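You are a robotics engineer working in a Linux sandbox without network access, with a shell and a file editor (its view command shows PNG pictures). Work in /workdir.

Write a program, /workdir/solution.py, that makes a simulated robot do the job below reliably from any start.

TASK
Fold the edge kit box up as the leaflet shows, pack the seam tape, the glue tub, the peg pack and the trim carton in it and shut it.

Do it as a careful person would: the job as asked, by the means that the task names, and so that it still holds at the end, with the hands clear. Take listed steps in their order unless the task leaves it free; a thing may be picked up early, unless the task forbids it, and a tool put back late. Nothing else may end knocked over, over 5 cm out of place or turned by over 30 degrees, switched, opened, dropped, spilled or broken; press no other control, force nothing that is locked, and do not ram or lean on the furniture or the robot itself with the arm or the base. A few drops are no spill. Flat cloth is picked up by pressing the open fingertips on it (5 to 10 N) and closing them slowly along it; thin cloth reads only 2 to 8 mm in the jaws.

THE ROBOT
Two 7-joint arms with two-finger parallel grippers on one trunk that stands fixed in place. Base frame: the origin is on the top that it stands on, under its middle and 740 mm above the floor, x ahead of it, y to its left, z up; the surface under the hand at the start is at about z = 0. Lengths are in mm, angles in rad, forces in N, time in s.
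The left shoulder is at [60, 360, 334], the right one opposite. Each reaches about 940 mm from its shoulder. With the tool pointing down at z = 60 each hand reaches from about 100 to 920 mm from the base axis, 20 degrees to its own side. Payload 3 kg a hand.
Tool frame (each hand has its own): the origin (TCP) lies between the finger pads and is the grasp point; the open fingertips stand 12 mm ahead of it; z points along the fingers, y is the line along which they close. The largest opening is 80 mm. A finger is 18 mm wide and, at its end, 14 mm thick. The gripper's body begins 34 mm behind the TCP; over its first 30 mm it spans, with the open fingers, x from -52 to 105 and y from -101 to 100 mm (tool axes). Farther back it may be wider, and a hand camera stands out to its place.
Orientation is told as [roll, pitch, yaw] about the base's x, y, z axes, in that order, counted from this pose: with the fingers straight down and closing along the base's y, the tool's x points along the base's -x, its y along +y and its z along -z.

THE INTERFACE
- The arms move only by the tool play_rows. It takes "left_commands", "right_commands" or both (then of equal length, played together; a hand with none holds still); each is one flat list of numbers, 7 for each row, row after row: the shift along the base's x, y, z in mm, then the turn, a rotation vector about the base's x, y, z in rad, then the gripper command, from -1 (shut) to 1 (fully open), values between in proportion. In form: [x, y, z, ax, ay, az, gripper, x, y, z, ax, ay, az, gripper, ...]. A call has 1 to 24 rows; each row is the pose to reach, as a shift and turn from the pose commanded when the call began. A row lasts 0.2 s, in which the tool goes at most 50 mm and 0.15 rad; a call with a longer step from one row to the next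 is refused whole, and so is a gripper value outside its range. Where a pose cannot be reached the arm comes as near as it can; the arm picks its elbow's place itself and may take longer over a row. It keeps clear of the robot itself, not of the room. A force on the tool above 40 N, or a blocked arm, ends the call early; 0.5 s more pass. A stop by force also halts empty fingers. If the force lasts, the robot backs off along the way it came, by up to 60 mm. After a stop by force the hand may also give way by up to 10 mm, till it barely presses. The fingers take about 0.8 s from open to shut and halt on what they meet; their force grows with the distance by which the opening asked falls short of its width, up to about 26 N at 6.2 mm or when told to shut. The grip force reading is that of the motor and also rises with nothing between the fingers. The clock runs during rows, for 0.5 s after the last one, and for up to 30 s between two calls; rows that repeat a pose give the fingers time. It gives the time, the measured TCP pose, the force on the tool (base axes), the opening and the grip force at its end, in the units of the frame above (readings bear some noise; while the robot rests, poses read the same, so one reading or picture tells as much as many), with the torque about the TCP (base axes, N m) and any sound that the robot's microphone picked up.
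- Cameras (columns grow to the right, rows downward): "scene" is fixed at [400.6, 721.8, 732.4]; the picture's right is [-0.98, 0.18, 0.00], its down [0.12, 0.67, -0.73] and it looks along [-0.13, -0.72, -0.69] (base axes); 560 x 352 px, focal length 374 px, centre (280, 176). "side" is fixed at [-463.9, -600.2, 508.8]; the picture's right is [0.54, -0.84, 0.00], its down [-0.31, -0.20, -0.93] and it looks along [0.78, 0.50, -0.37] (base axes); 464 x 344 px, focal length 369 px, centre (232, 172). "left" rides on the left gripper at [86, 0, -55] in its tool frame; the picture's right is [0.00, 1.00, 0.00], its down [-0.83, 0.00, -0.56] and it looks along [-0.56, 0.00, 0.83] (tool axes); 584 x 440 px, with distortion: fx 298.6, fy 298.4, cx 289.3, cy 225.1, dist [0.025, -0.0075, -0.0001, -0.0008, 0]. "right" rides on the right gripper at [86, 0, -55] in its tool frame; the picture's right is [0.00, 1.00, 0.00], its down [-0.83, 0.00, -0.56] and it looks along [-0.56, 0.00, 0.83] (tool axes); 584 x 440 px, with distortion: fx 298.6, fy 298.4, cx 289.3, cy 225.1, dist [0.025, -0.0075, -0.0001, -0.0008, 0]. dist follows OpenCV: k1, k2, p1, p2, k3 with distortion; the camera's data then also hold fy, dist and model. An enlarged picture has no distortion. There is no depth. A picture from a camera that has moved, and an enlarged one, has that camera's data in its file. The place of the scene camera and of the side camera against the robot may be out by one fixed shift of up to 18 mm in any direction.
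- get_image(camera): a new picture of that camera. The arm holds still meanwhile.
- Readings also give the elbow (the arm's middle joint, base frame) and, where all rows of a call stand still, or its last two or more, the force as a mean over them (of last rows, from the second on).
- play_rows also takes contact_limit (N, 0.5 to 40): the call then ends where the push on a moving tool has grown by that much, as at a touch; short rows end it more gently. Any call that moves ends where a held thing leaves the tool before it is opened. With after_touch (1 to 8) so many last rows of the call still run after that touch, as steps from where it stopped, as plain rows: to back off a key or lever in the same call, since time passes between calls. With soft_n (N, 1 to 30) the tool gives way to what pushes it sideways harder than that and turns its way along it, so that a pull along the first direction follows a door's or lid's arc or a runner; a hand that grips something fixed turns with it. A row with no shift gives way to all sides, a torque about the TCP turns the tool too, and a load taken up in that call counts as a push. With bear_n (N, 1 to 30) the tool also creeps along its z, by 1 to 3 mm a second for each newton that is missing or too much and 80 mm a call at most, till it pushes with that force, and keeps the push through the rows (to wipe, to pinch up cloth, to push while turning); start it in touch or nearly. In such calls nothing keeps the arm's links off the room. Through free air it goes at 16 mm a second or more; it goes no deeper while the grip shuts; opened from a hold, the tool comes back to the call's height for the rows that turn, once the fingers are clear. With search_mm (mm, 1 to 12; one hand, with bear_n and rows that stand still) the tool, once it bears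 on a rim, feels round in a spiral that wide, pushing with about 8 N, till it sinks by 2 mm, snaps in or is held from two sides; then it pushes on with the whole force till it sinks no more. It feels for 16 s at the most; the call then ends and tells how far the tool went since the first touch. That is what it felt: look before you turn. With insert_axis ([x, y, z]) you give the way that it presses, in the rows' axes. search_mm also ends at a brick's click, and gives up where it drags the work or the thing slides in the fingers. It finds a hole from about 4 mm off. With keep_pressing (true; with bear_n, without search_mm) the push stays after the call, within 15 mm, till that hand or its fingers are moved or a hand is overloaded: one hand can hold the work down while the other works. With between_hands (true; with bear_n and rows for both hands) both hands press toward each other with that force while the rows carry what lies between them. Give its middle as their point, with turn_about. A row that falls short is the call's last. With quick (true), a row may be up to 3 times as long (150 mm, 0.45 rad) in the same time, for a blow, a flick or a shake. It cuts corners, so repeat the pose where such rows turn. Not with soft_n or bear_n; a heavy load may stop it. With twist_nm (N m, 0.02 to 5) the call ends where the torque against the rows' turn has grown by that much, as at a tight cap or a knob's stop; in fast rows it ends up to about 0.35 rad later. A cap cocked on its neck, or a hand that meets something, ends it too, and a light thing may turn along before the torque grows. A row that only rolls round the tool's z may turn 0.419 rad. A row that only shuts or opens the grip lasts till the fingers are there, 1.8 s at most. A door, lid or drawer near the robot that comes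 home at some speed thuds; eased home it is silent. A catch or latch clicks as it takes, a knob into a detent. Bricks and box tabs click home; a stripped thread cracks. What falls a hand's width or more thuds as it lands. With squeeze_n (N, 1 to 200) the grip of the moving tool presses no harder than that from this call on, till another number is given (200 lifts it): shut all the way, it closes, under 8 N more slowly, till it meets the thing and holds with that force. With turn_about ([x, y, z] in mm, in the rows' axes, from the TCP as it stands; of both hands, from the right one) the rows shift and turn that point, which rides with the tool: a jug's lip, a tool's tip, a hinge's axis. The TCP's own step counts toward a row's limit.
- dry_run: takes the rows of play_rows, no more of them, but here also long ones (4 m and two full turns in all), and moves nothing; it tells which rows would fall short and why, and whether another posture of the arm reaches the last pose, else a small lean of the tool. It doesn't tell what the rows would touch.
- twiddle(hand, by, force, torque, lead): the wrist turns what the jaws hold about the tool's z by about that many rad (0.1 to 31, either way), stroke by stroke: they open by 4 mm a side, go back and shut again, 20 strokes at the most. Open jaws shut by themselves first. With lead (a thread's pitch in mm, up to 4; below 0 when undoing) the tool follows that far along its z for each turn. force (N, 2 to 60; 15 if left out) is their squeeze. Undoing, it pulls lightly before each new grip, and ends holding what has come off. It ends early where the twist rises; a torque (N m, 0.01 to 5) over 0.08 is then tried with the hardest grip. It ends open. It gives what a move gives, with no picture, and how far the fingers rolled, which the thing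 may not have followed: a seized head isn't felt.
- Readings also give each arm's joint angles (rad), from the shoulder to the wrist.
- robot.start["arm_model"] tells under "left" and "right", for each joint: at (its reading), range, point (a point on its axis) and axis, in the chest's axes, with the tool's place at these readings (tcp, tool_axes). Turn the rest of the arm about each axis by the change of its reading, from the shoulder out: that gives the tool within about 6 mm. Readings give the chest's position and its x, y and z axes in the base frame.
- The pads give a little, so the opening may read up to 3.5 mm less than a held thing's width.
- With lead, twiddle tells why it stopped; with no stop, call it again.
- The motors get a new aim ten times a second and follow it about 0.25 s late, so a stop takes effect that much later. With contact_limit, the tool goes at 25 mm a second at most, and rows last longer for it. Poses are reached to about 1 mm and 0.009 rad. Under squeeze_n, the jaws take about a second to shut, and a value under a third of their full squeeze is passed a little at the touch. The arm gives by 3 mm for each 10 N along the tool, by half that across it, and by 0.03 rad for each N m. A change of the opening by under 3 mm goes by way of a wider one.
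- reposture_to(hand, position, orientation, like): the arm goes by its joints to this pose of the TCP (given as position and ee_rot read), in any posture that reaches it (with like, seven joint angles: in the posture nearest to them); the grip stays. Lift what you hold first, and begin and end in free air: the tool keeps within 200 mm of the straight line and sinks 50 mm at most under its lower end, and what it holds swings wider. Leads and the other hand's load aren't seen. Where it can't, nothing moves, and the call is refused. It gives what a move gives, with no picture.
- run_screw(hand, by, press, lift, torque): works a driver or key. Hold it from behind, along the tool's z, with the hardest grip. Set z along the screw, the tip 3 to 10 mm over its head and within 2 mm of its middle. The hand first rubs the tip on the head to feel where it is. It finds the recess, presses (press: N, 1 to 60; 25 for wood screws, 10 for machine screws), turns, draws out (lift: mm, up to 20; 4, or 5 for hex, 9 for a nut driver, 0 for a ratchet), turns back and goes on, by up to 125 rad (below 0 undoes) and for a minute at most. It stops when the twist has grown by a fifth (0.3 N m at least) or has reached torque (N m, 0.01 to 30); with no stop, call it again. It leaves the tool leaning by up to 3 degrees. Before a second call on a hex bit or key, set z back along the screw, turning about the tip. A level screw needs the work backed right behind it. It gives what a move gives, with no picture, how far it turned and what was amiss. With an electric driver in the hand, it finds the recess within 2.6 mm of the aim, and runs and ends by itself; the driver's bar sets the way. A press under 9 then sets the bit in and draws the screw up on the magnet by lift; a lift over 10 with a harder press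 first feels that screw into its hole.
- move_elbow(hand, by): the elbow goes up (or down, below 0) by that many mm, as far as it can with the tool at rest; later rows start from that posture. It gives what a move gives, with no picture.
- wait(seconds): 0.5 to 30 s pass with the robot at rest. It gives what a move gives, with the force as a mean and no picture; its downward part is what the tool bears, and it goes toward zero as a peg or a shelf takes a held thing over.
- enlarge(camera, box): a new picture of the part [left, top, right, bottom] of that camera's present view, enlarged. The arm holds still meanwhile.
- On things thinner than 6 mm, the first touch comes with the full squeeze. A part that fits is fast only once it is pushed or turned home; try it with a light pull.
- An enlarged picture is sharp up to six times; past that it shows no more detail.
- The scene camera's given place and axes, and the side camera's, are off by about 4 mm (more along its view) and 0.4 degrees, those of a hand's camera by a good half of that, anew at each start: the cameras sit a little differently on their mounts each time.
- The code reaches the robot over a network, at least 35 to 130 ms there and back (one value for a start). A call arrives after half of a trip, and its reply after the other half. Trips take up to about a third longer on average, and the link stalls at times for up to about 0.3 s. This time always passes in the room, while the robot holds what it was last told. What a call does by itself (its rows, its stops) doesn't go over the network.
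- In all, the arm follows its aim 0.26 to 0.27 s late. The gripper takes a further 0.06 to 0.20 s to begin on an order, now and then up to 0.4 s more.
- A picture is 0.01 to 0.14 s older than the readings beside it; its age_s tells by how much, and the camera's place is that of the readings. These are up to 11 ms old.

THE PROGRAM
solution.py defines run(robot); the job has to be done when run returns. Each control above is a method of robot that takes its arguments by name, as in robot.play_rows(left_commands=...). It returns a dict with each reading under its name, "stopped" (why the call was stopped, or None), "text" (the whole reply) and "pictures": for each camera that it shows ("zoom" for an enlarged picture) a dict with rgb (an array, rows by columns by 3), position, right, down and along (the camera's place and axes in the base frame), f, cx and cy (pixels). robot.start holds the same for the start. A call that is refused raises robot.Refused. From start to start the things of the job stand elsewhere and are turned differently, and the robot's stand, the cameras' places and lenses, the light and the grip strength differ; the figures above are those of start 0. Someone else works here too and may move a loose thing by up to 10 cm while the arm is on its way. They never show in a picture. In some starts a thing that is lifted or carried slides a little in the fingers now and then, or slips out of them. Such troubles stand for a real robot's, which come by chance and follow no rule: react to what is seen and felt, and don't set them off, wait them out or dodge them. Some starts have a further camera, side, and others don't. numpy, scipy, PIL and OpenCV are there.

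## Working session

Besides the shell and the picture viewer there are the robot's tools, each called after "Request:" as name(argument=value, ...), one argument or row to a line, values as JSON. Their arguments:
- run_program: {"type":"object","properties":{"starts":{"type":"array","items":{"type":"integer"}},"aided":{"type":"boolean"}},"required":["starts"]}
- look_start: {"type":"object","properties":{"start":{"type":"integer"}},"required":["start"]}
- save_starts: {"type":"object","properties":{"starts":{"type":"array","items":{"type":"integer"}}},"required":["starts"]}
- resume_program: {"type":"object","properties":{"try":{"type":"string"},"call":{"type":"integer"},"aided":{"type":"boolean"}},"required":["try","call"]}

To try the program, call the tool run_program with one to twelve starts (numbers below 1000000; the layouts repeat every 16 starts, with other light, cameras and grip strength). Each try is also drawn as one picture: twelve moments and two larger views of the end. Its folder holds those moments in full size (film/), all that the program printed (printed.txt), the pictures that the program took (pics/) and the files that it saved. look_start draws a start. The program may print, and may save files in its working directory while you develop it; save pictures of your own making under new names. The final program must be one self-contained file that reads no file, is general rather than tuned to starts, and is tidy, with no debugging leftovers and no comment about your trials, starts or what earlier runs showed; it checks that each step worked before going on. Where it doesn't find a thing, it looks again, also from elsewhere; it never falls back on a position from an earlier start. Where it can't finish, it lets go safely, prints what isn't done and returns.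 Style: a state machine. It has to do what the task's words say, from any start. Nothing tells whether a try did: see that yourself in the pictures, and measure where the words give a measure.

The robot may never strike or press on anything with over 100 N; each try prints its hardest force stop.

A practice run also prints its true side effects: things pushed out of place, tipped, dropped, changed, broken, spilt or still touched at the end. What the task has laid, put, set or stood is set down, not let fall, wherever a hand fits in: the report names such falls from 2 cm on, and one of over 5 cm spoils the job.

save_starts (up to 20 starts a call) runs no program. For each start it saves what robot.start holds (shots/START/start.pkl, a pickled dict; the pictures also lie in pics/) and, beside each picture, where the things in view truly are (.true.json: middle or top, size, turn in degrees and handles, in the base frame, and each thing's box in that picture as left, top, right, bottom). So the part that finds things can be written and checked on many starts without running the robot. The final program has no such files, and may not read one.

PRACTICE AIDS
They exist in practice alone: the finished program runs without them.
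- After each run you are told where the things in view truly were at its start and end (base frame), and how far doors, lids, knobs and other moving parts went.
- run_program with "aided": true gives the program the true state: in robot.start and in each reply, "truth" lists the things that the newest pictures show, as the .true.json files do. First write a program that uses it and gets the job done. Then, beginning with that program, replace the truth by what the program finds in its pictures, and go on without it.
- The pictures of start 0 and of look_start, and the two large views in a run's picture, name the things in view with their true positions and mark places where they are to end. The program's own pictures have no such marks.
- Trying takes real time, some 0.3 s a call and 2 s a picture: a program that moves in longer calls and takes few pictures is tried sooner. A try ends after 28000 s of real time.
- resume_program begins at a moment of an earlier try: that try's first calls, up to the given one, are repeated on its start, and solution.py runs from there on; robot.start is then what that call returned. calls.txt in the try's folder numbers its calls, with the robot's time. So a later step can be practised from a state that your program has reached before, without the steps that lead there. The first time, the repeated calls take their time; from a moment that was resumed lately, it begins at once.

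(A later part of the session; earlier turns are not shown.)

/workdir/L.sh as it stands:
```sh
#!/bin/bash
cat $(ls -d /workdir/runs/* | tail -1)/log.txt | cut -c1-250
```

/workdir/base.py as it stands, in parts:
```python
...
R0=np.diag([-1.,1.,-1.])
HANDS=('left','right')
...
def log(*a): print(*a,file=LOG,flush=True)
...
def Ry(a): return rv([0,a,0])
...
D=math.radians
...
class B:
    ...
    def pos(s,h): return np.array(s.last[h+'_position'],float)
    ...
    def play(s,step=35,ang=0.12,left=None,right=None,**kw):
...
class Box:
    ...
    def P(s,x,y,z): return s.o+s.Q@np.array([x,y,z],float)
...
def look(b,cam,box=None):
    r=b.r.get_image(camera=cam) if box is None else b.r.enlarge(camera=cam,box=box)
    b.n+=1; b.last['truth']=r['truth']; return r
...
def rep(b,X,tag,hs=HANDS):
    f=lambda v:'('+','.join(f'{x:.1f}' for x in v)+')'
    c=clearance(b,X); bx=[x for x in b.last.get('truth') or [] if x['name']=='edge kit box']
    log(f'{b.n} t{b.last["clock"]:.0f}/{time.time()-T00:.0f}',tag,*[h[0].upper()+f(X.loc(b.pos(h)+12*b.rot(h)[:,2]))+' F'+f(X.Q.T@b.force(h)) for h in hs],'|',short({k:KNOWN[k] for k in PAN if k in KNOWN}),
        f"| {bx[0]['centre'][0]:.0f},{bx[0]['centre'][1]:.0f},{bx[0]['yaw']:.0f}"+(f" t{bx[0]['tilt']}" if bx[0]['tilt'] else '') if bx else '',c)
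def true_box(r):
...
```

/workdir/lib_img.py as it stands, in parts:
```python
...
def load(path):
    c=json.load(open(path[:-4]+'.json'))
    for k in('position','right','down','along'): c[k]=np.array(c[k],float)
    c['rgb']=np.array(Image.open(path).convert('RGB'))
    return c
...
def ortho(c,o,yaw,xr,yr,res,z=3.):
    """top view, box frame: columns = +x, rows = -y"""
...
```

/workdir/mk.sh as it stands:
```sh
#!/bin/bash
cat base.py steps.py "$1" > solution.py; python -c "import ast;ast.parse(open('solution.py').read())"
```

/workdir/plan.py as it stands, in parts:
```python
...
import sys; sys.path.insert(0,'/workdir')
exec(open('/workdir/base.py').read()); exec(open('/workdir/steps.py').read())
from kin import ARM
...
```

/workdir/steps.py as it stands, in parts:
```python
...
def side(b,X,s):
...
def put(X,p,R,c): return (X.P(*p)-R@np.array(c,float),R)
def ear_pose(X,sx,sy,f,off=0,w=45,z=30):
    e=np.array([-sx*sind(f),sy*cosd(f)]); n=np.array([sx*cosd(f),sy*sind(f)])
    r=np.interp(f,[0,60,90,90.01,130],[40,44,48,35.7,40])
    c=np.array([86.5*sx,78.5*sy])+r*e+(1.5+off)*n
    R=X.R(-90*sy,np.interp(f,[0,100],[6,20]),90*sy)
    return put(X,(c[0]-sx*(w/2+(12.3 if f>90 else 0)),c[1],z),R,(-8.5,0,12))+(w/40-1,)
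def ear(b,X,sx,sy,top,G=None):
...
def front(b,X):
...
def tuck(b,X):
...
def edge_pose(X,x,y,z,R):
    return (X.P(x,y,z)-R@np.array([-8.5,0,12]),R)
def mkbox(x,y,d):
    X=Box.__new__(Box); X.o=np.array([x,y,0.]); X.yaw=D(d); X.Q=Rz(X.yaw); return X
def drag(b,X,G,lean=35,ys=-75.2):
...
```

Request:
resume_program(
  try="runs/036_start1",
  call=67,
  aided=true,
)

```text
start 1: the program ran to its end; ended at 185 s after 14 calls; force stops 0; side effects: kb brown bolt was pushed out of place; picture: runs/037_start1/film.png
truly, at the start (base frame, mm): edge kit box middle [246.0, -175.0, 2.0], turned 19.0 degrees; seam tape middle [248.0, -511.0, 10.0], turned 173.0 degrees; edge kit box inside top [245.0, -173.0, 3.0], turned 19.0 degrees; glue tub middle [141.0, -576.0, 12.0], turned -8.0 degrees; peg pack middle [412.0, -487.0, 11.0], turned 135.0 degrees; trim carton middle [255.0, -629.0, 10.0], turned 100.0 degrees; box leaflet middle [570.0, -217.0, 133.0], turned -91.0 degrees; edge kit box right back ear middle [316.0, -39.0, 2.0], turned to 0.0 degrees (shut 90.0, open 0.0); edge kit box inner wall middle [299.0, -328.0, 2.0], turned to 0.0 degrees (shut 90.0, open 0.0); edge kit box right side middle [351.0, -138.0, 2.0], turned to 0.0 degrees (shut 90.0, open 0.0); edge kit box wall top middle [290.0, -302.0, 2.0], turned to -0.0 degrees (shut 90.0, open 0.0); edge kit box right front ear middle [386.0, -240.0, 2.0], turned to -0.0 degrees (shut 90.0, open 0.0); edge kit box right lid wing middle [272.0, 57.0, 2.0], turned to 0.0 degrees (shut 90.0, open 0.0); edge kit box front wall middle [280.0, -275.0, 2.0], turned to -0.0 degrees (shut 90.0, open 0.0); edge kit box left front ear middle [176.0, -313.0, 2.0], turned to -0.0 degrees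 (shut 90.0, open 0.0); edge kit box back wall middle [211.0, -75.0, 2.0], turned to -0.0 degrees (shut 90.0, open 0.0)
truly, at the end (base frame, mm): edge kit box middle [321.0, 33.0, 2.0], turned 10.0 degrees; seam tape middle [248.0, -511.0, 10.0], turned 173.0 degrees; edge kit box inside top [321.0, 35.0, 3.0], turned 10.0 degrees; glue tub middle [141.0, -576.0, 12.0], turned -8.0 degrees; peg pack middle [412.0, -487.0, 11.0], turned 135.0 degrees; trim carton middle [255.0, -629.0, 10.0], turned 100.0 degrees; edge kit box back wall middle [303.0, 138.0, 2.0], turned to -0.0 degrees (shut 90.0, open 0.0); edge kit box inner wall middle [348.0, -126.0, 2.0], turned to 0.0 degrees (shut 90.0, open 0.0); edge kit box right side middle [410.0, 48.0, 26.0], turned to 81.2 degrees (shut 90.0, open 0.0); edge kit box wall top middle [343.0, -99.0, 2.0], turned to 0.0 degrees (shut 90.0, open 0.0); edge kit box left side middle [232.0, 18.0, 26.0], turned to 80.4 degrees (shut 90.0, open 0.0); edge kit box right back ear middle [393.0, 153.0, 26.0], turned to -0.7 degrees (shut 90.0, open 0.0); edge kit box left back ear middle [214.0, 123.0, 26.0], turned to -1.0 degrees (shut 90.0, open 0.0); edge kit box front wall middle [338.0, -71.0, 2.0], turned to 0.0 degrees (shut 90.0, open 0.0); edge kit box left front ear middle [273.0, -57.0, 31.0], turned to 83.3 degrees (shut 90.0, open 0.0); edge kit box right front ear middle [395.0, -38.0, 30.0], turned to 81.0 degrees (shut 90.0, open 0.0)
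truly, parts that move: edge kit box right back ear turns from 90 (shut) to 0 (open) degrees: 0 at the start, -0.8 to 0 on the way, -0.7 at the end; edge kit box inner wall turns from 90 (shut) to 0 (open) degrees: 0 at the start, 0 to 0 on the way, 0 at the end; edge kit box right side turns from 90 (shut) to 0 (open) degrees: 0 at the start, 0 to 90 on the way, 81.2 at the end; edge kit box wall top turns from 90 (shut) to 0 (open) degrees: -0 at the start, -0 to -0 on the way, 0 at the end; edge kit box right front ear turns from 90 (shut) to 0 (open) degrees: -0 at the start, -0.7 to 140.5 on the way, 81 at the end; edge kit box right lid wing turns from 90 (shut) to 0 (open) degrees: 0 at the start, 0 to 0.2 on the way, 0.1 at the end; edge kit box front wall turns from 90 (shut) to 0 (open) degrees: -0 at the start, -0 to 0.1 on the way, 0 at the end; edge kit box left front ear turns from 90 (shut) to 0 (open) degrees: -0 at the start, -1.1 to 143.8 on the way, 83.3 at the end
```

```bash
cd /workdir && ./L.sh
```

```text
3 t159/57 pinch 3.0 L(-85.5,24.3,23.4) F(0.1,-0.3,-0.0) R(-14.4,-105.2,85.4) F(-0.0,-0.2,0.1) | RS=81 LS=90 RFE=81 | 272,-1,1 
4 t161/62 carried L(-85.8,24.6,23.3) F(0.7,-1.4,-0.1) R(-85.9,-127.2,85.4) F(0.3,0.2,-0.7) | RS=81 LS=90 RFE=81 | 321,32,9 
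6 t168/78 ear L(-86.0,24.6,23.2) F(-1.3,-1.2,0.3) R(-25.0,-56.3,28.1) F(1.0,-0.7,-0.3) | RS=81 LS=90 RFE=81 LFE=144 | 321,33,9 
8 t176/91 back L(-85.9,24.6,23.2) F(0.9,-2.1,-0.3) R(-27.0,-109.4,29.2) F(0.3,0.2,0.4) | RS=81 LS=90 RFE=81 LFE=83 | 321,33,10 
10 t179/95 let go L(-86.2,25.2,78.4) F(0.3,0.0,-0.7) R(-26.4,-110.0,83.3) F(-0.5,-0.2,-0.2) | RS=81 LS=80 RFE=81 LFE=83 | 321,33,10 
12 t182/99 end L(1.0,90.7,116.8) F(0.3,-0.6,0.5) R(-0.7,-159.8,139.2) F(-0.6,0.0,0.7) | RS=81 LS=80 RFE=81 LFE=83 | 321,33,10 
   NOTE ['left hand out of reach, approached as far as the arm can: row 2 (row 2: the arm would meet the other arm; short by 8.0 mm and 0.0 rad)']
FAILED reach
```

View /workdir/runs/037_start1/film.png

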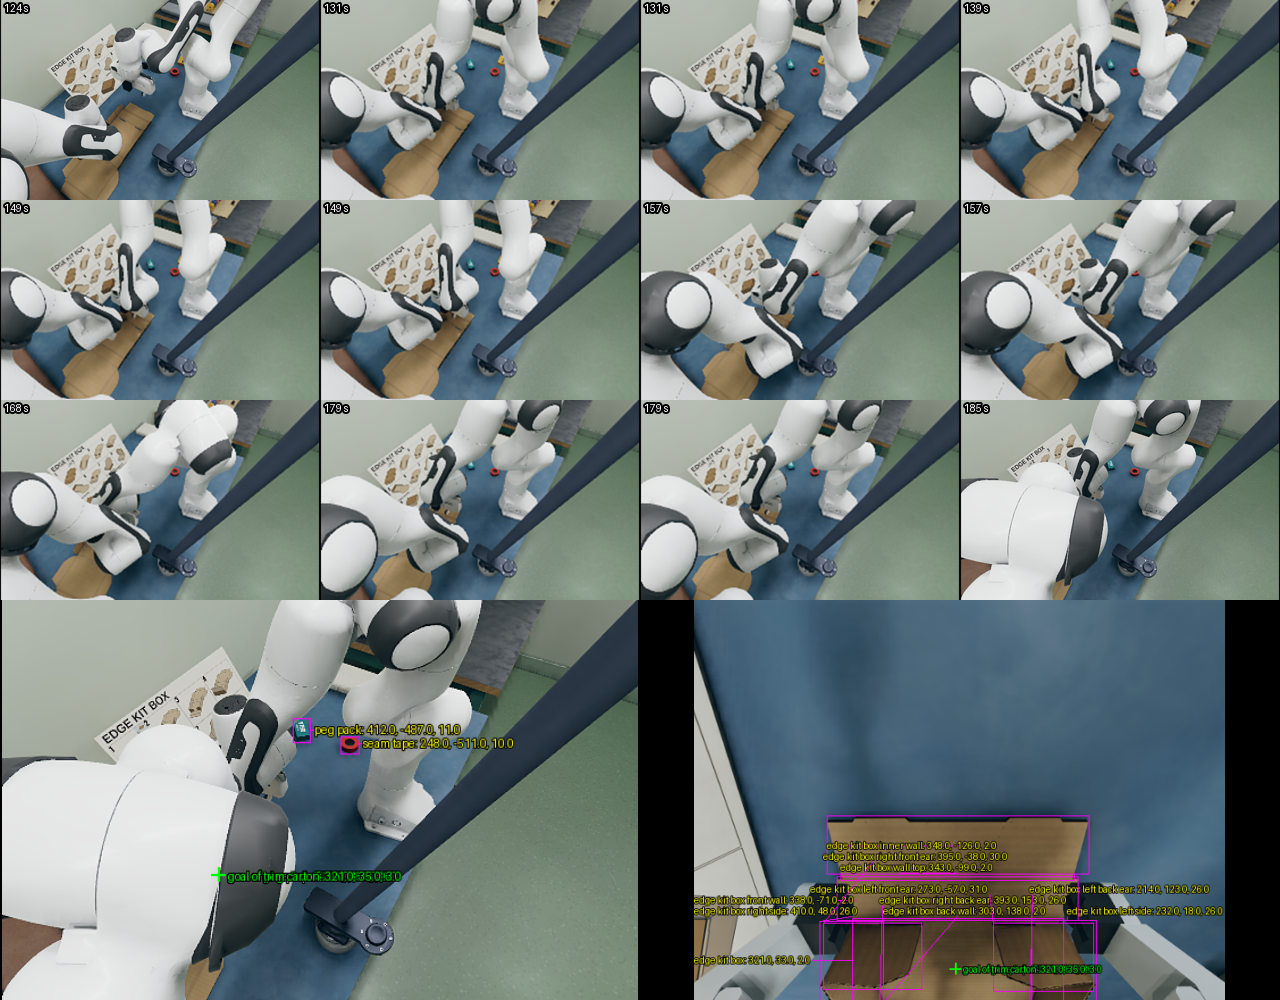

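View /workdir/tmp/scenes0.png

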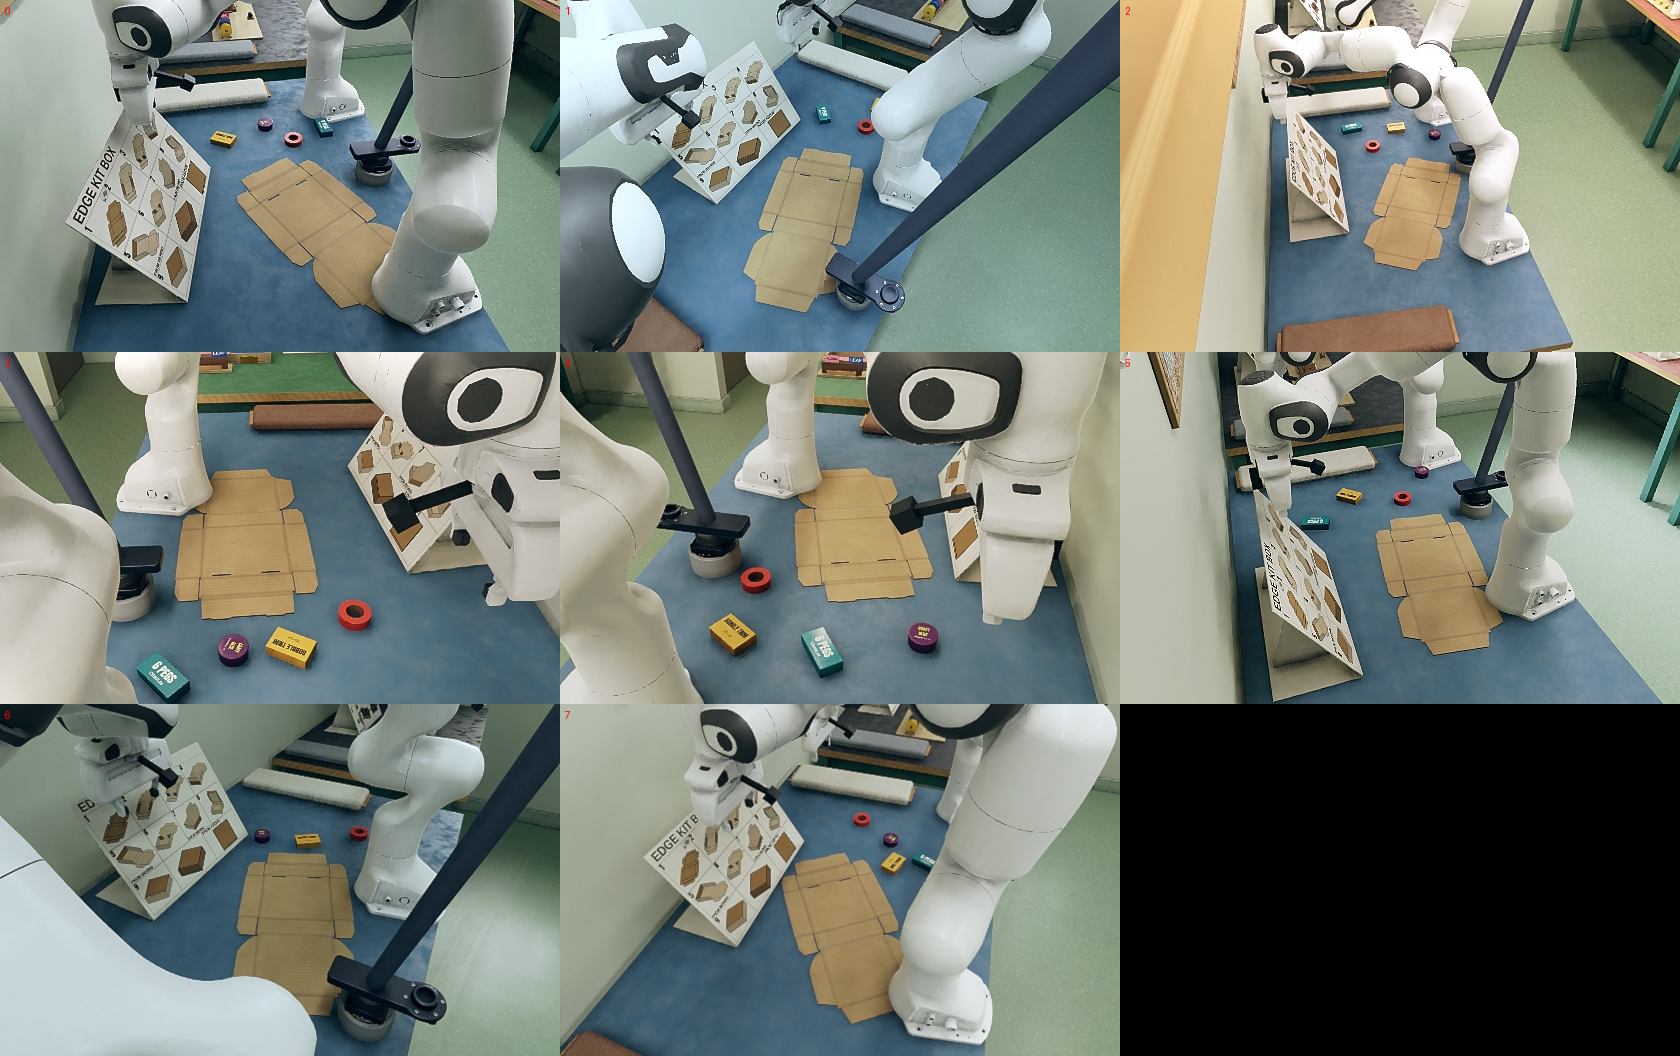

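```bash
cd /workdir && cat > tmp/v.py <<'E'
import sys; sys.path.insert(0,'/workdir')
from lib_img import *
import os
rows=[]
for s in (1,6):
    ims=[]
    for cam in('scene','side','left','right'):
        f=f'shots/{s}/pics/000_{cam}.png'
        if not os.path.exists(f): ims.append(np.zeros((600,300,3),np.uint8)); continue
        c=load(f); im,ok=ortho(c,(0,0),0,(-100,800),(-1000,800),3,z=0); im[~ok]=0
        for y in range(-1000,800,100):
            v=int((800-y)/3); cv2.line(im,(0,v),(10,v),(255,0,0)); cv2.putText(im,str(y),(12,v+3),0,0.3,(255,255,0))
        ims.append(im)
    rows.append(np.hstack(ims))
Image.fromarray(np.vstack(rows)).save('tmp/a.png')
E
python tmp/v.py; for s in 0 1 2 3 4 5 6 7 8 9 10 11 12 13 14 15; do python - <<E
import json,glob
o={}
for f in glob.glob('shots/$s/pics/*.true.json'):
    for t in json.load(open(f))['things']:
        if not t['name'].startswith('edge') and t['name'] not in('seam tape','glue tub','peg pack','trim carton'): o[t['name']]=(t['centre'][:2],t['yaw'])
print($s,o,len(glob.glob('shots/$s/pics/*side.png')))
E
done
```

```text
0 {'box leaflet': ([580.0, 83.0], -99.0), 'fabric bolt': ([464.0, -480.0], -89.0)} 1
1 {'box leaflet': ([570.0, -217.0], -91.0)} 1
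2 {'fabric bolt': ([464.0, -480.0], -89.0), 'box leaflet': ([577.0, 42.0], -88.0)} 1
3 {'box leaflet': ([596.0, 262.0], -84.0), 'fabric bolt': ([464.0, -380.0], -89.0)} 1
4 {'box leaflet': ([546.0, 258.0], -84.0), 'fabric bolt': ([414.0, -380.0], -89.0)} 1
5 {'box leaflet': ([585.0, 271.0], -90.0), 'fabric bolt': ([464.0, -380.0], -89.0)} 1
6 {'box leaflet': ([600.0, -224.0], -91.0)} 1
7 {'box leaflet': ([608.0, 180.0], -90.0), 'fabric bolt': ([464.0, -380.0], -89.0)} 1
8 {'box leaflet': ([567.0, 170.0], -90.0), 'fabric bolt': ([414.0, -430.0], -89.0)} 1
9 {'box leaflet': ([594.0, 137.0], -96.0), 'fabric bolt': ([464.0, -430.0], -89.0)} 1
10 {'box leaflet': ([520.0, 246.0], -80.0), 'fabric bolt': ([414.0, -430.0], -89.0)} 1
11 {'fabric bolt': ([464.0, -480.0], -89.0), 'box leaflet': ([579.0, 142.0], -98.0)} 1
12 {'box leaflet': ([572.0, 102.0], -87.0), 'fabric bolt': ([464.0, -430.0], -89.0)} 1
13 {'fabric bolt': ([464.0, -480.0], -89.0), 'box leaflet': ([577.0, 152.0], -91.0)} 1
14 {'box leaflet': ([572.0, 236.0], -95.0), 'fabric bolt': ([464.0, -380.0], -89.0)} 1
15 {'box leaflet': ([597.0, 165.0], -92.0), 'fabric bolt': ([464.0, -480.0], -89.0)} 1
```

View /workdir/tmp/a.png

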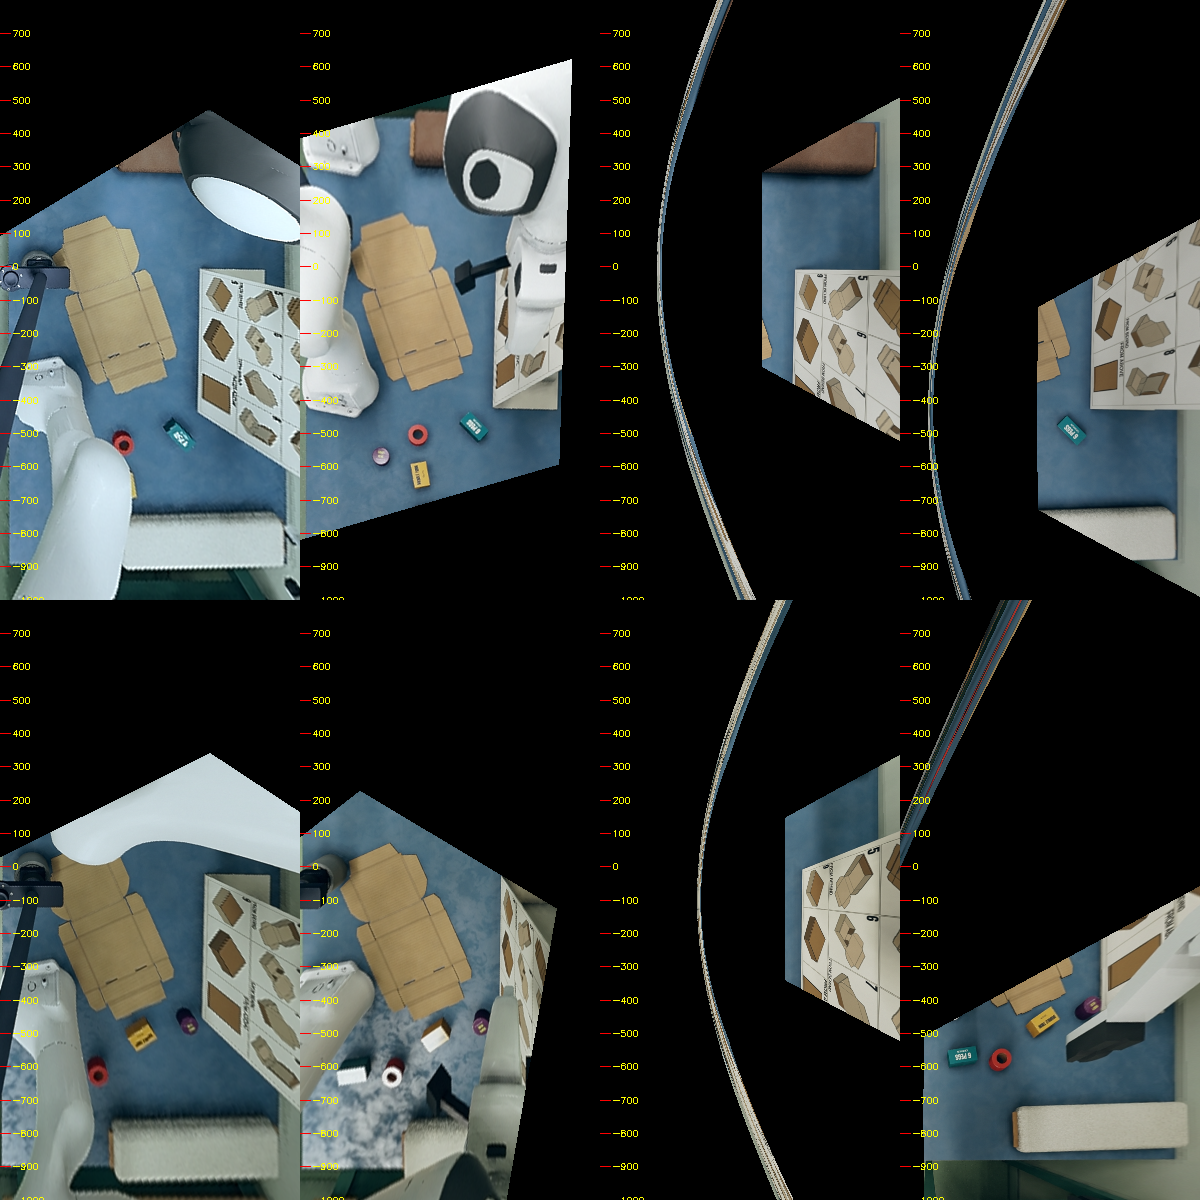

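```bash
cd /workdir
python - <<'E'
s=open('base.py').read()
s=s.replace("""if bx else '',c)""","""if bx else '',c,' '.join(f"{h[0]}q3={b.last[h+'_joint angles'][2]:.1f},q4={b.last[h+'_joint angles'][3]:.2f}" for h in HANDS if abs(b.last[h+'_joint angles'][2])>0.3 or b.last[h+'_joint angles'][3]>2.9))""")
open('base.py','w').write(s)
s=open('steps.py').read()
s=s.replace("R=X.R(-90*sy,np.interp(f,[0,100],[6,20]),90*sy)","R=X.R(-90*sy,np.interp(f,[0,100],[0,20]),90*sy)\n    if sx<0: R=Ry(D(np.interp(f,[0,70],[8,0])))@R")
s=s.replace("    return put(X,(c[0]-sx*(w/2+(12.3 if f>90 else 0)),c[1],z),R,(-8.5,0,12))+(w/40-1,)","    return put(X,(*c,z),R,(-8.5,sx*sy*(w/2+(12.3 if f>90 else 0)),12))+(w/40-1,)")
open('steps.py','w').write(s)
E
cat > e.py <<'E'
@safe
def run(b):
    X=true_box(b.last); h='right'
    R=X.R(90,30,90)
    b.play(left=[([400,200,300],R0,1)],right=[edge_pose(X,0,-75.5,120,R)+(1,)])
    look(b,'right'); X=true_box(b.last)
    drag(b,X,mkbox(275,-48,0))
    look(b,'right'); X=true_box(b.last)
    b.play(left=[(X.P(65,170,200),X.R(-90),-1),(X.P(65,110,150),X.R(-179),-1)],right=[(X.P(30,-100,140),X.R(100),1),(X.P(-100,-40,130),X.R(179),1)],ang=0.14)
    side(b,X,-1); X=true_box(b.last)
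    b.play(left=[(X.P(30,140,130),X.R(-90),-1),(X.P(-45,90,130),X.R(0),-1)],right=[(X.P(30,-110,130),X.R(90),1),(X.P(140,-80,130),X.R(0),1)],ang=0.14)
    look(b,'right'); X=true_box(b.last)
    side(b,X,1)
    b.play(left=[(X.P(30,110,130),X.R(-90),-1)],right=[(X.P(90,-140,130),X.R(90),1)],ang=0.14)
    look(b,'right'); X=true_box(b.last); ear(b,X,1,-1,140,mkbox(275,-52,12))
    X=true_box(b.last); ear(b,X,-1,-1,140,mkbox(295,-20,27))
    X=true_box(b.last)
    b.play(left=[(X.P(0,60,100),X.R(-90,10,90),-1)],right=[(X.P(0,-190,130),X.R(90),1)],ang=0.14); look(b,'right'); rep(b,X,'end')
    X=true_box(b.last); front(b,X)
    X=true_box(b.last); tuck(b,X)
E
./mk.sh e.py; python - <<'E'
exec(open('/workdir/plan.py').read())
X=mkbox(0,0,0)
for sx in(1,-1):
  for sy in (-1,1):
    print(sx,sy,[ear_pose(X,sx,sy,f)[0] for f in(0,90,140)])
E
```

```text
1 -1 [array([  65.5, -127. ,   42. ]), array([ 16. , -91.8,  38.8]), array([ 24.8, -60.9,  38.4])]
1 1 [array([ 65.5, 127. ,  42. ]), array([16. , 91.8, 38.8]), array([24.8, 60.9, 38.4])]
-1 -1 [array([ -64. , -127. ,   38.8]), array([-16. , -91.8,  38.8]), array([-24.8, -60.9,  38.4])]
-1 1 [array([-64. , 127. ,  38.8]), array([-16. ,  91.8,  38.8]), array([-24.8,  60.9,  38.4])]
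```

Request:
run_program(
  starts=[1],
  aided=true,
)

```text
start 1: the program ran to its end; ended at 206 s after 95 calls; force stops 0; side effects: edge box is still touched; edge box inner is still touched; edge box right side is still touched; picture: runs/038_start1/film.png
truly, at the start (base frame, mm): edge kit box middle [246.0, -175.0, 2.0], turned 19.0 degrees; seam tape middle [248.0, -511.0, 10.0], turned 173.0 degrees; edge kit box inside top [245.0, -173.0, 3.0], turned 19.0 degrees; glue tub middle [141.0, -576.0, 12.0], turned -8.0 degrees; peg pack middle [412.0, -487.0, 11.0], turned 135.0 degrees; trim carton middle [255.0, -629.0, 10.0], turned 100.0 degrees; box leaflet middle [570.0, -217.0, 133.0], turned -91.0 degrees; edge kit box right back ear middle [316.0, -39.0, 2.0], turned to 0.0 degrees (shut 90.0, open 0.0); edge kit box inner wall middle [299.0, -328.0, 2.0], turned to 0.0 degrees (shut 90.0, open 0.0); edge kit box right side middle [351.0, -138.0, 2.0], turned to 0.0 degrees (shut 90.0, open 0.0); edge kit box wall top middle [290.0, -302.0, 2.0], turned to -0.0 degrees (shut 90.0, open 0.0); edge kit box right front ear middle [386.0, -240.0, 2.0], turned to -0.0 degrees (shut 90.0, open 0.0); edge kit box right lid wing middle [272.0, 57.0, 2.0], turned to 0.0 degrees (shut 90.0, open 0.0); edge kit box front wall middle [280.0, -275.0, 2.0], turned to -0.0 degrees (shut 90.0, open 0.0); edge kit box left front ear middle [176.0, -313.0, 2.0], turned to -0.0 degrees (shut 90.0, open 0.0); edge kit box back wall middle [211.0, -75.0, 2.0], turned to -0.0 degrees (shut 90.0, open 0.0)
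truly, at the end (base frame, mm): edge kit box middle [296.0, -19.0, 1.0], turned 27.0 degrees; seam tape middle [248.0, -511.0, 10.0], turned 173.0 degrees; edge kit box inside top [295.0, -17.0, 3.0], turned 27.0 degrees; glue tub middle [141.0, -576.0, 12.0], turned -8.0 degrees; peg pack middle [412.0, -487.0, 11.0], turned 135.0 degrees; trim carton middle [255.0, -629.0, 10.0], turned 100.0 degrees; edge kit box inner wall middle [364.0, -155.0, 37.0], turned to 8.7 degrees (shut 90.0, open 0.0); edge kit box back wall middle [248.0, 76.0, 2.0], turned to 0.2 degrees (shut 90.0, open 0.0); edge kit box wall top middle [354.0, -136.0, 21.0], turned to 9.6 degrees (shut 90.0, open 0.0); edge kit box front wall middle [343.0, -112.0, 10.0], turned to 20.5 degrees (shut 90.0, open 0.0); edge kit box right side middle [376.0, 22.0, 26.0], turned to 81.0 degrees (shut 90.0, open 0.0); edge kit box left side middle [214.0, -60.0, 26.0], turned to 78.7 degrees (shut 90.0, open 0.0); edge kit box right back ear middle [329.0, 116.0, 26.0], turned to -1.0 degrees (shut 90.0, open 0.0); edge kit box left back ear middle [166.0, 34.0, 25.0], turned to -0.8 degrees (shut 90.0, open 0.0); edge kit box right front ear middle [388.0, -65.0, 30.0], turned to 79.9 degrees (shut 90.0, open 0.0); edge kit box left front ear middle [276.0, -119.0, 31.0], turned to 86.0 degrees (shut 90.0, open 0.0)
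truly, parts that move: edge kit box right back ear turns from 90 (shut) to 0 (open) degrees: 0 at the start, -9.7 to 0.1 on the way, -1 at the end; edge kit box inner wall turns from 90 (shut) to 0 (open) degrees: 0 at the start, 0 to 8.7 on the way, 8.7 at the end; edge kit box right side turns from 90 (shut) to 0 (open) degrees: 0 at the start, 0 to 139.2 on the way, 81 at the end; edge kit box wall top turns from 90 (shut) to 0 (open) degrees: -0 at the start, -0 to 9.7 on the way, 9.6 at the end; edge kit box right front ear turns from 90 (shut) to 0 (open) degrees: -0 at the start, -9.7 to 139 on the way, 79.9 at the end; edge kit box right lid wing turns from 90 (shut) to 0 (open) degrees: 0 at the start, 0 to 0 on the way, 0 at the end; edge kit box front wall turns from 90 (shut) to 0 (open) degrees: -0 at the start, -0 to 20.5 on the way, 20.5 at the end; edge kit box left front ear turns from 90 (shut) to 0 (open) degrees: -0 at the start, -6.2 to 148.9 on the way, 86 at the end
```

```bash
cd /workdir && ./L.sh
```

```text
slot grip [  0.2 -74.3   1.5] [-0.5 -0.3  4.4] 57.0
10 t20/19 moved R(0.9,-82.2,8.0) F(-0.3,-0.8,-1.3) |  | 275,-49,0  rq3=-0.3,q4=2.59
57.0
20 t39/37 hold L(45.6,45.7,4.6) F(-3.9,1.1,19.6) |  | 274,-48,0  rq3=-0.8,q4=3.02
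26 t49/46 edge [ 48.2 -51.6   0.5] R(-145.1,-20.4,1.2) F(-5.5,-0.5,0.2) |  | 274,-48,0  rq3=0.2,q4=2.91
28 t52/50 handover [46.2 54.   0.9] R(-142.6,-22.0,2.8) F(-6.4,-2.9,-1.2) | LS=4 | 276,-48,1  rq3=0.3,q4=2.95
29 t54/52 lift 14 [43.  55.   7.2] R(-139.5,-23.0,9.1) F(-9.2,-5.5,-1.6) | LS=12 | 277,-49,1  rq3=0.3,q4=2.96
30 t56/55 lift 35 [36.  55.3 24.4] R(-132.6,-23.4,26.2) F(-8.2,-5.5,1.4) | LS=34 | 278,-49,1  rq3=0.2,q4=2.98
32 t67/67 over L(49.7,45.6,4.4) F(4.8,2.1,25.3) R(-60.3,-16.7,27.5) F(-3.8,-0.2,4.4) | LS=138 LBE=-6 LFE=-6 | 278,-49,1  rq3=-0.8,q4=2.94
33 t70/71 let go R(-115.2,-17.9,34.5) F(0.6,0.9,-0.2) | LS=80 | 278,-49,1  rq3=-0.1,q4=2.96
41 t85/87 hold L(-49.6,45.7,3.8) F(-1.1,5.4,21.1) | LS=80 | 276,-48,1  
47 t95/99 edge [48.4 51.3  2. ] R(145.3,-20.6,2.1) F(6.4,-0.1,-0.3) | LS=80 | 275,-48,1  
49 t98/104 handover [ 47.2 -54.    2.6] R(144.0,-22.0,4.2) F(7.3,-2.7,-1.4) | RS=5 LS=80 | 275,-49,1  
50 t100/106 lift 14 [ 45.4 -55.    9.4] R(141.9,-23.0,11.1) F(8.2,-4.9,-2.1) | RS=13 LS=80 | 274,-49,0  
51 t102/111 lift 35 [ 37.3 -54.8  27. ] R(133.8,-22.8,28.6) F(10.0,-4.5,0.2) | RS=36 LS=80 | 274,-49,0  
53 t113/126 over L(-50.4,44.9,4.0) F(-4.9,3.8,25.3) R(62.5,-18.4,26.2) F(6.1,-1.6,3.6) | RS=139 LS=80 RBE=-10 RFE=-10 | 274,-49,0  
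54 t115/130 let go R(115.6,-18.7,32.4) F(-0.5,0.1,0.4) | RS=82 LS=80 | 274,-49,0  
60 t129/146 pinch 2.8 L(86.6,26.5,15.6) F(-0.1,0.1,-0.1) R(106.9,-109.6,84.3) F(-0.2,0.1,-0.1) | RS=90 LS=80 | 274,-48,0  !l.cam-right back ear -1 lq3=0.3,q4=2.45 rq3=-0.3,q4=2.78
61 t131/152 carried L(88.6,26.6,15.4) F(0.9,0.8,-0.1) R(82.5,-125.2,84.3) F(-0.3,0.3,0.3) | RS=90 LS=80 | 277,-52,12  !l.cam-right back ear -1 lq3=0.4,q4=2.48 rq3=-0.3,q4=2.78
63 t138/172 ear L(88.1,26.8,15.7) F(-0.4,1.1,0.3) R(21.2,-54.4,26.2) F(-0.9,0.4,-0.8) | RS=90 LS=80 RFE=139 | 276,-52,12  !l.cam-right back ear -0 lq3=0.4,q4=2.48 rq3=0.9,q4=2.88
65 t146/186 back L(88.0,26.8,15.5) F(1.3,0.1,0.9) R(24.3,-106.7,26.8) F(0.2,0.8,0.2) | RS=90 LS=80 RFE=80 | 276,-52,12  !l.cam-right back ear -1 lq3=0.4,q4=2.48 rq3=0.7,q4=2.92
67 t149/191 let go L(87.9,25.8,69.8) F(0.1,-0.7,0.1) R(23.2,-107.8,83.3) F(0.1,-0.0,0.6) | RS=82 LS=80 RFE=80 | 276,-52,12  rq3=1.8,q4=2.98
70 t156/200 pinch 2.7 L(-86.0,26.1,14.8) F(0.0,0.1,0.4) R(-28.2,-114.9,81.2) F(0.0,0.0,0.0) | RS=82 LS=90 RFE=80 | 277,-51,12  !l.body-left side 2 !l.cam-left back ear -1 lq3=0.6,q4=2.65 rq3=2.2,q4=3.00
71 t159/207 carried L(-85.0,25.7,15.4) F(-0.5,0.5,0.3) R(-88.1,-123.7,81.2) F(0.2,-0.2,-0.1) | RS=82 LS=90 RFE=80 | 296,-19,27  !l.cam-left back ear -1 lq3=0.5,q4=2.62 rq3=2.2,q4=3.00
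73 t166/222 ear L(-85.0,25.7,15.5) F(-0.6,1.7,0.3) R(-26.2,-53.7,26.5) F(0.3,-0.7,0.1) | RS=82 LS=90 RFE=80 LFE=149 | 296,-19,27  !l.cam-left back ear -1 lq3=0.5,q4=2.62 rq3=2.4,q4=2.68
75 t173/234 back L(-85.0,25.7,15.5) F(0.6,-0.1,0.3) R(-29.0,-106.5,26.7) F(0.5,-0.8,0.0) | RS=82 LS=90 RFE=80 LFE=86 | 296,-19,27  !l.cam-left back ear -1 lq3=0.5,q4=2.62 rq3=2.4,q4=2.72
77 t177/239 let go L(-87.1,25.3,70.0) F(-0.1,0.5,-0.4) R(-29.6,-106.3,82.0) F(0.9,-0.1,0.5) | RS=82 LS=81 RFE=80 LFE=86 | 297,-19,27  rq3=2.1,q4=2.86
79 t179/243 end L(1.8,58.0,79.4) F(-0.1,-0.8,-0.3) R(-1.8,-186.4,117.1) F(-0.2,-0.8,0.0) | RS=82 LS=81 RFE=80 LFE=86 | 297,-19,27  lq3=-0.4,q4=2.81 rq3=2.2,q4=2.83
83 t185/251 hold L(1.8,44.9,4.5) F(0.7,1.8,22.3) | RS=81 LS=79 RFE=80 LFE=86 | 296,-19,27  !l.body-right side -3 !l.body-left side -6 rq3=2.3,q4=2.82
89 t195/265 edge [105.6  52.    0.8] R(0.1,-197.6,1.5) F(1.1,-5.5,-0.1) | RS=81 LS=79 RFE=80 LFE=86 | 296,-19,27  !l.body-right side -3 !l.body-left side -6 rq3=2.3,q4=2.62
91 t198/272 handover [105.1 -53.5   1.7] R(-1.5,-196.6,3.6) F(0.6,-7.5,-0.3) | RS=81 LS=79 RFE=80 LFE=86 FW=2 | 296,-19,27  !l.body-right side -3 !l.body-left side -6 rq3=2.3,q4=2.63
92 t200/276 lift 8 [104.  -53.3  11.6] R(-1.2,-195.5,13.4) F(-1.2,-4.6,0.0) | RS=81 LS=79 RFE=80 LFE=86 FW=5 WT=3 IW=3 | 296,-19,27  !l.body-right side -3 !l.body-left side -6 rq3=2.3,q4=2.65
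93 t203/281 lift 19 [ 98.8 -53.3  31. ] R(-1.4,-190.4,32.8) F(1.3,-3.5,0.0) | RS=81 LS=79 RFE=80 LFE=86 FW=12 WT=8 IW=7 | 296,-19,27  !l.body-right side -3 !l.body-left side -6 !l.body-left back ear 2 rq3=2.2,q4=2.69
94 t206/286 lift 30 [ 90.7 -53.1  49.6] R(-1.2,-182.6,51.4) F(0.9,-2.5,-1.9) | RS=81 LS=79 RFE=80 LFE=86 FW=20 WT=10 IW=9 | 296,-19,27  !l.body-right side -3 !l.body-left side -6 !l.body-left back ear 2 rq3=2.1,q4=2.72
   NOTE ['right hand out of reach, approached as far as the arm can: row 1 (row 1: the arm would meet the other arm; short by 5.0 mm and 0.035 rad)']
FAILED reach
```

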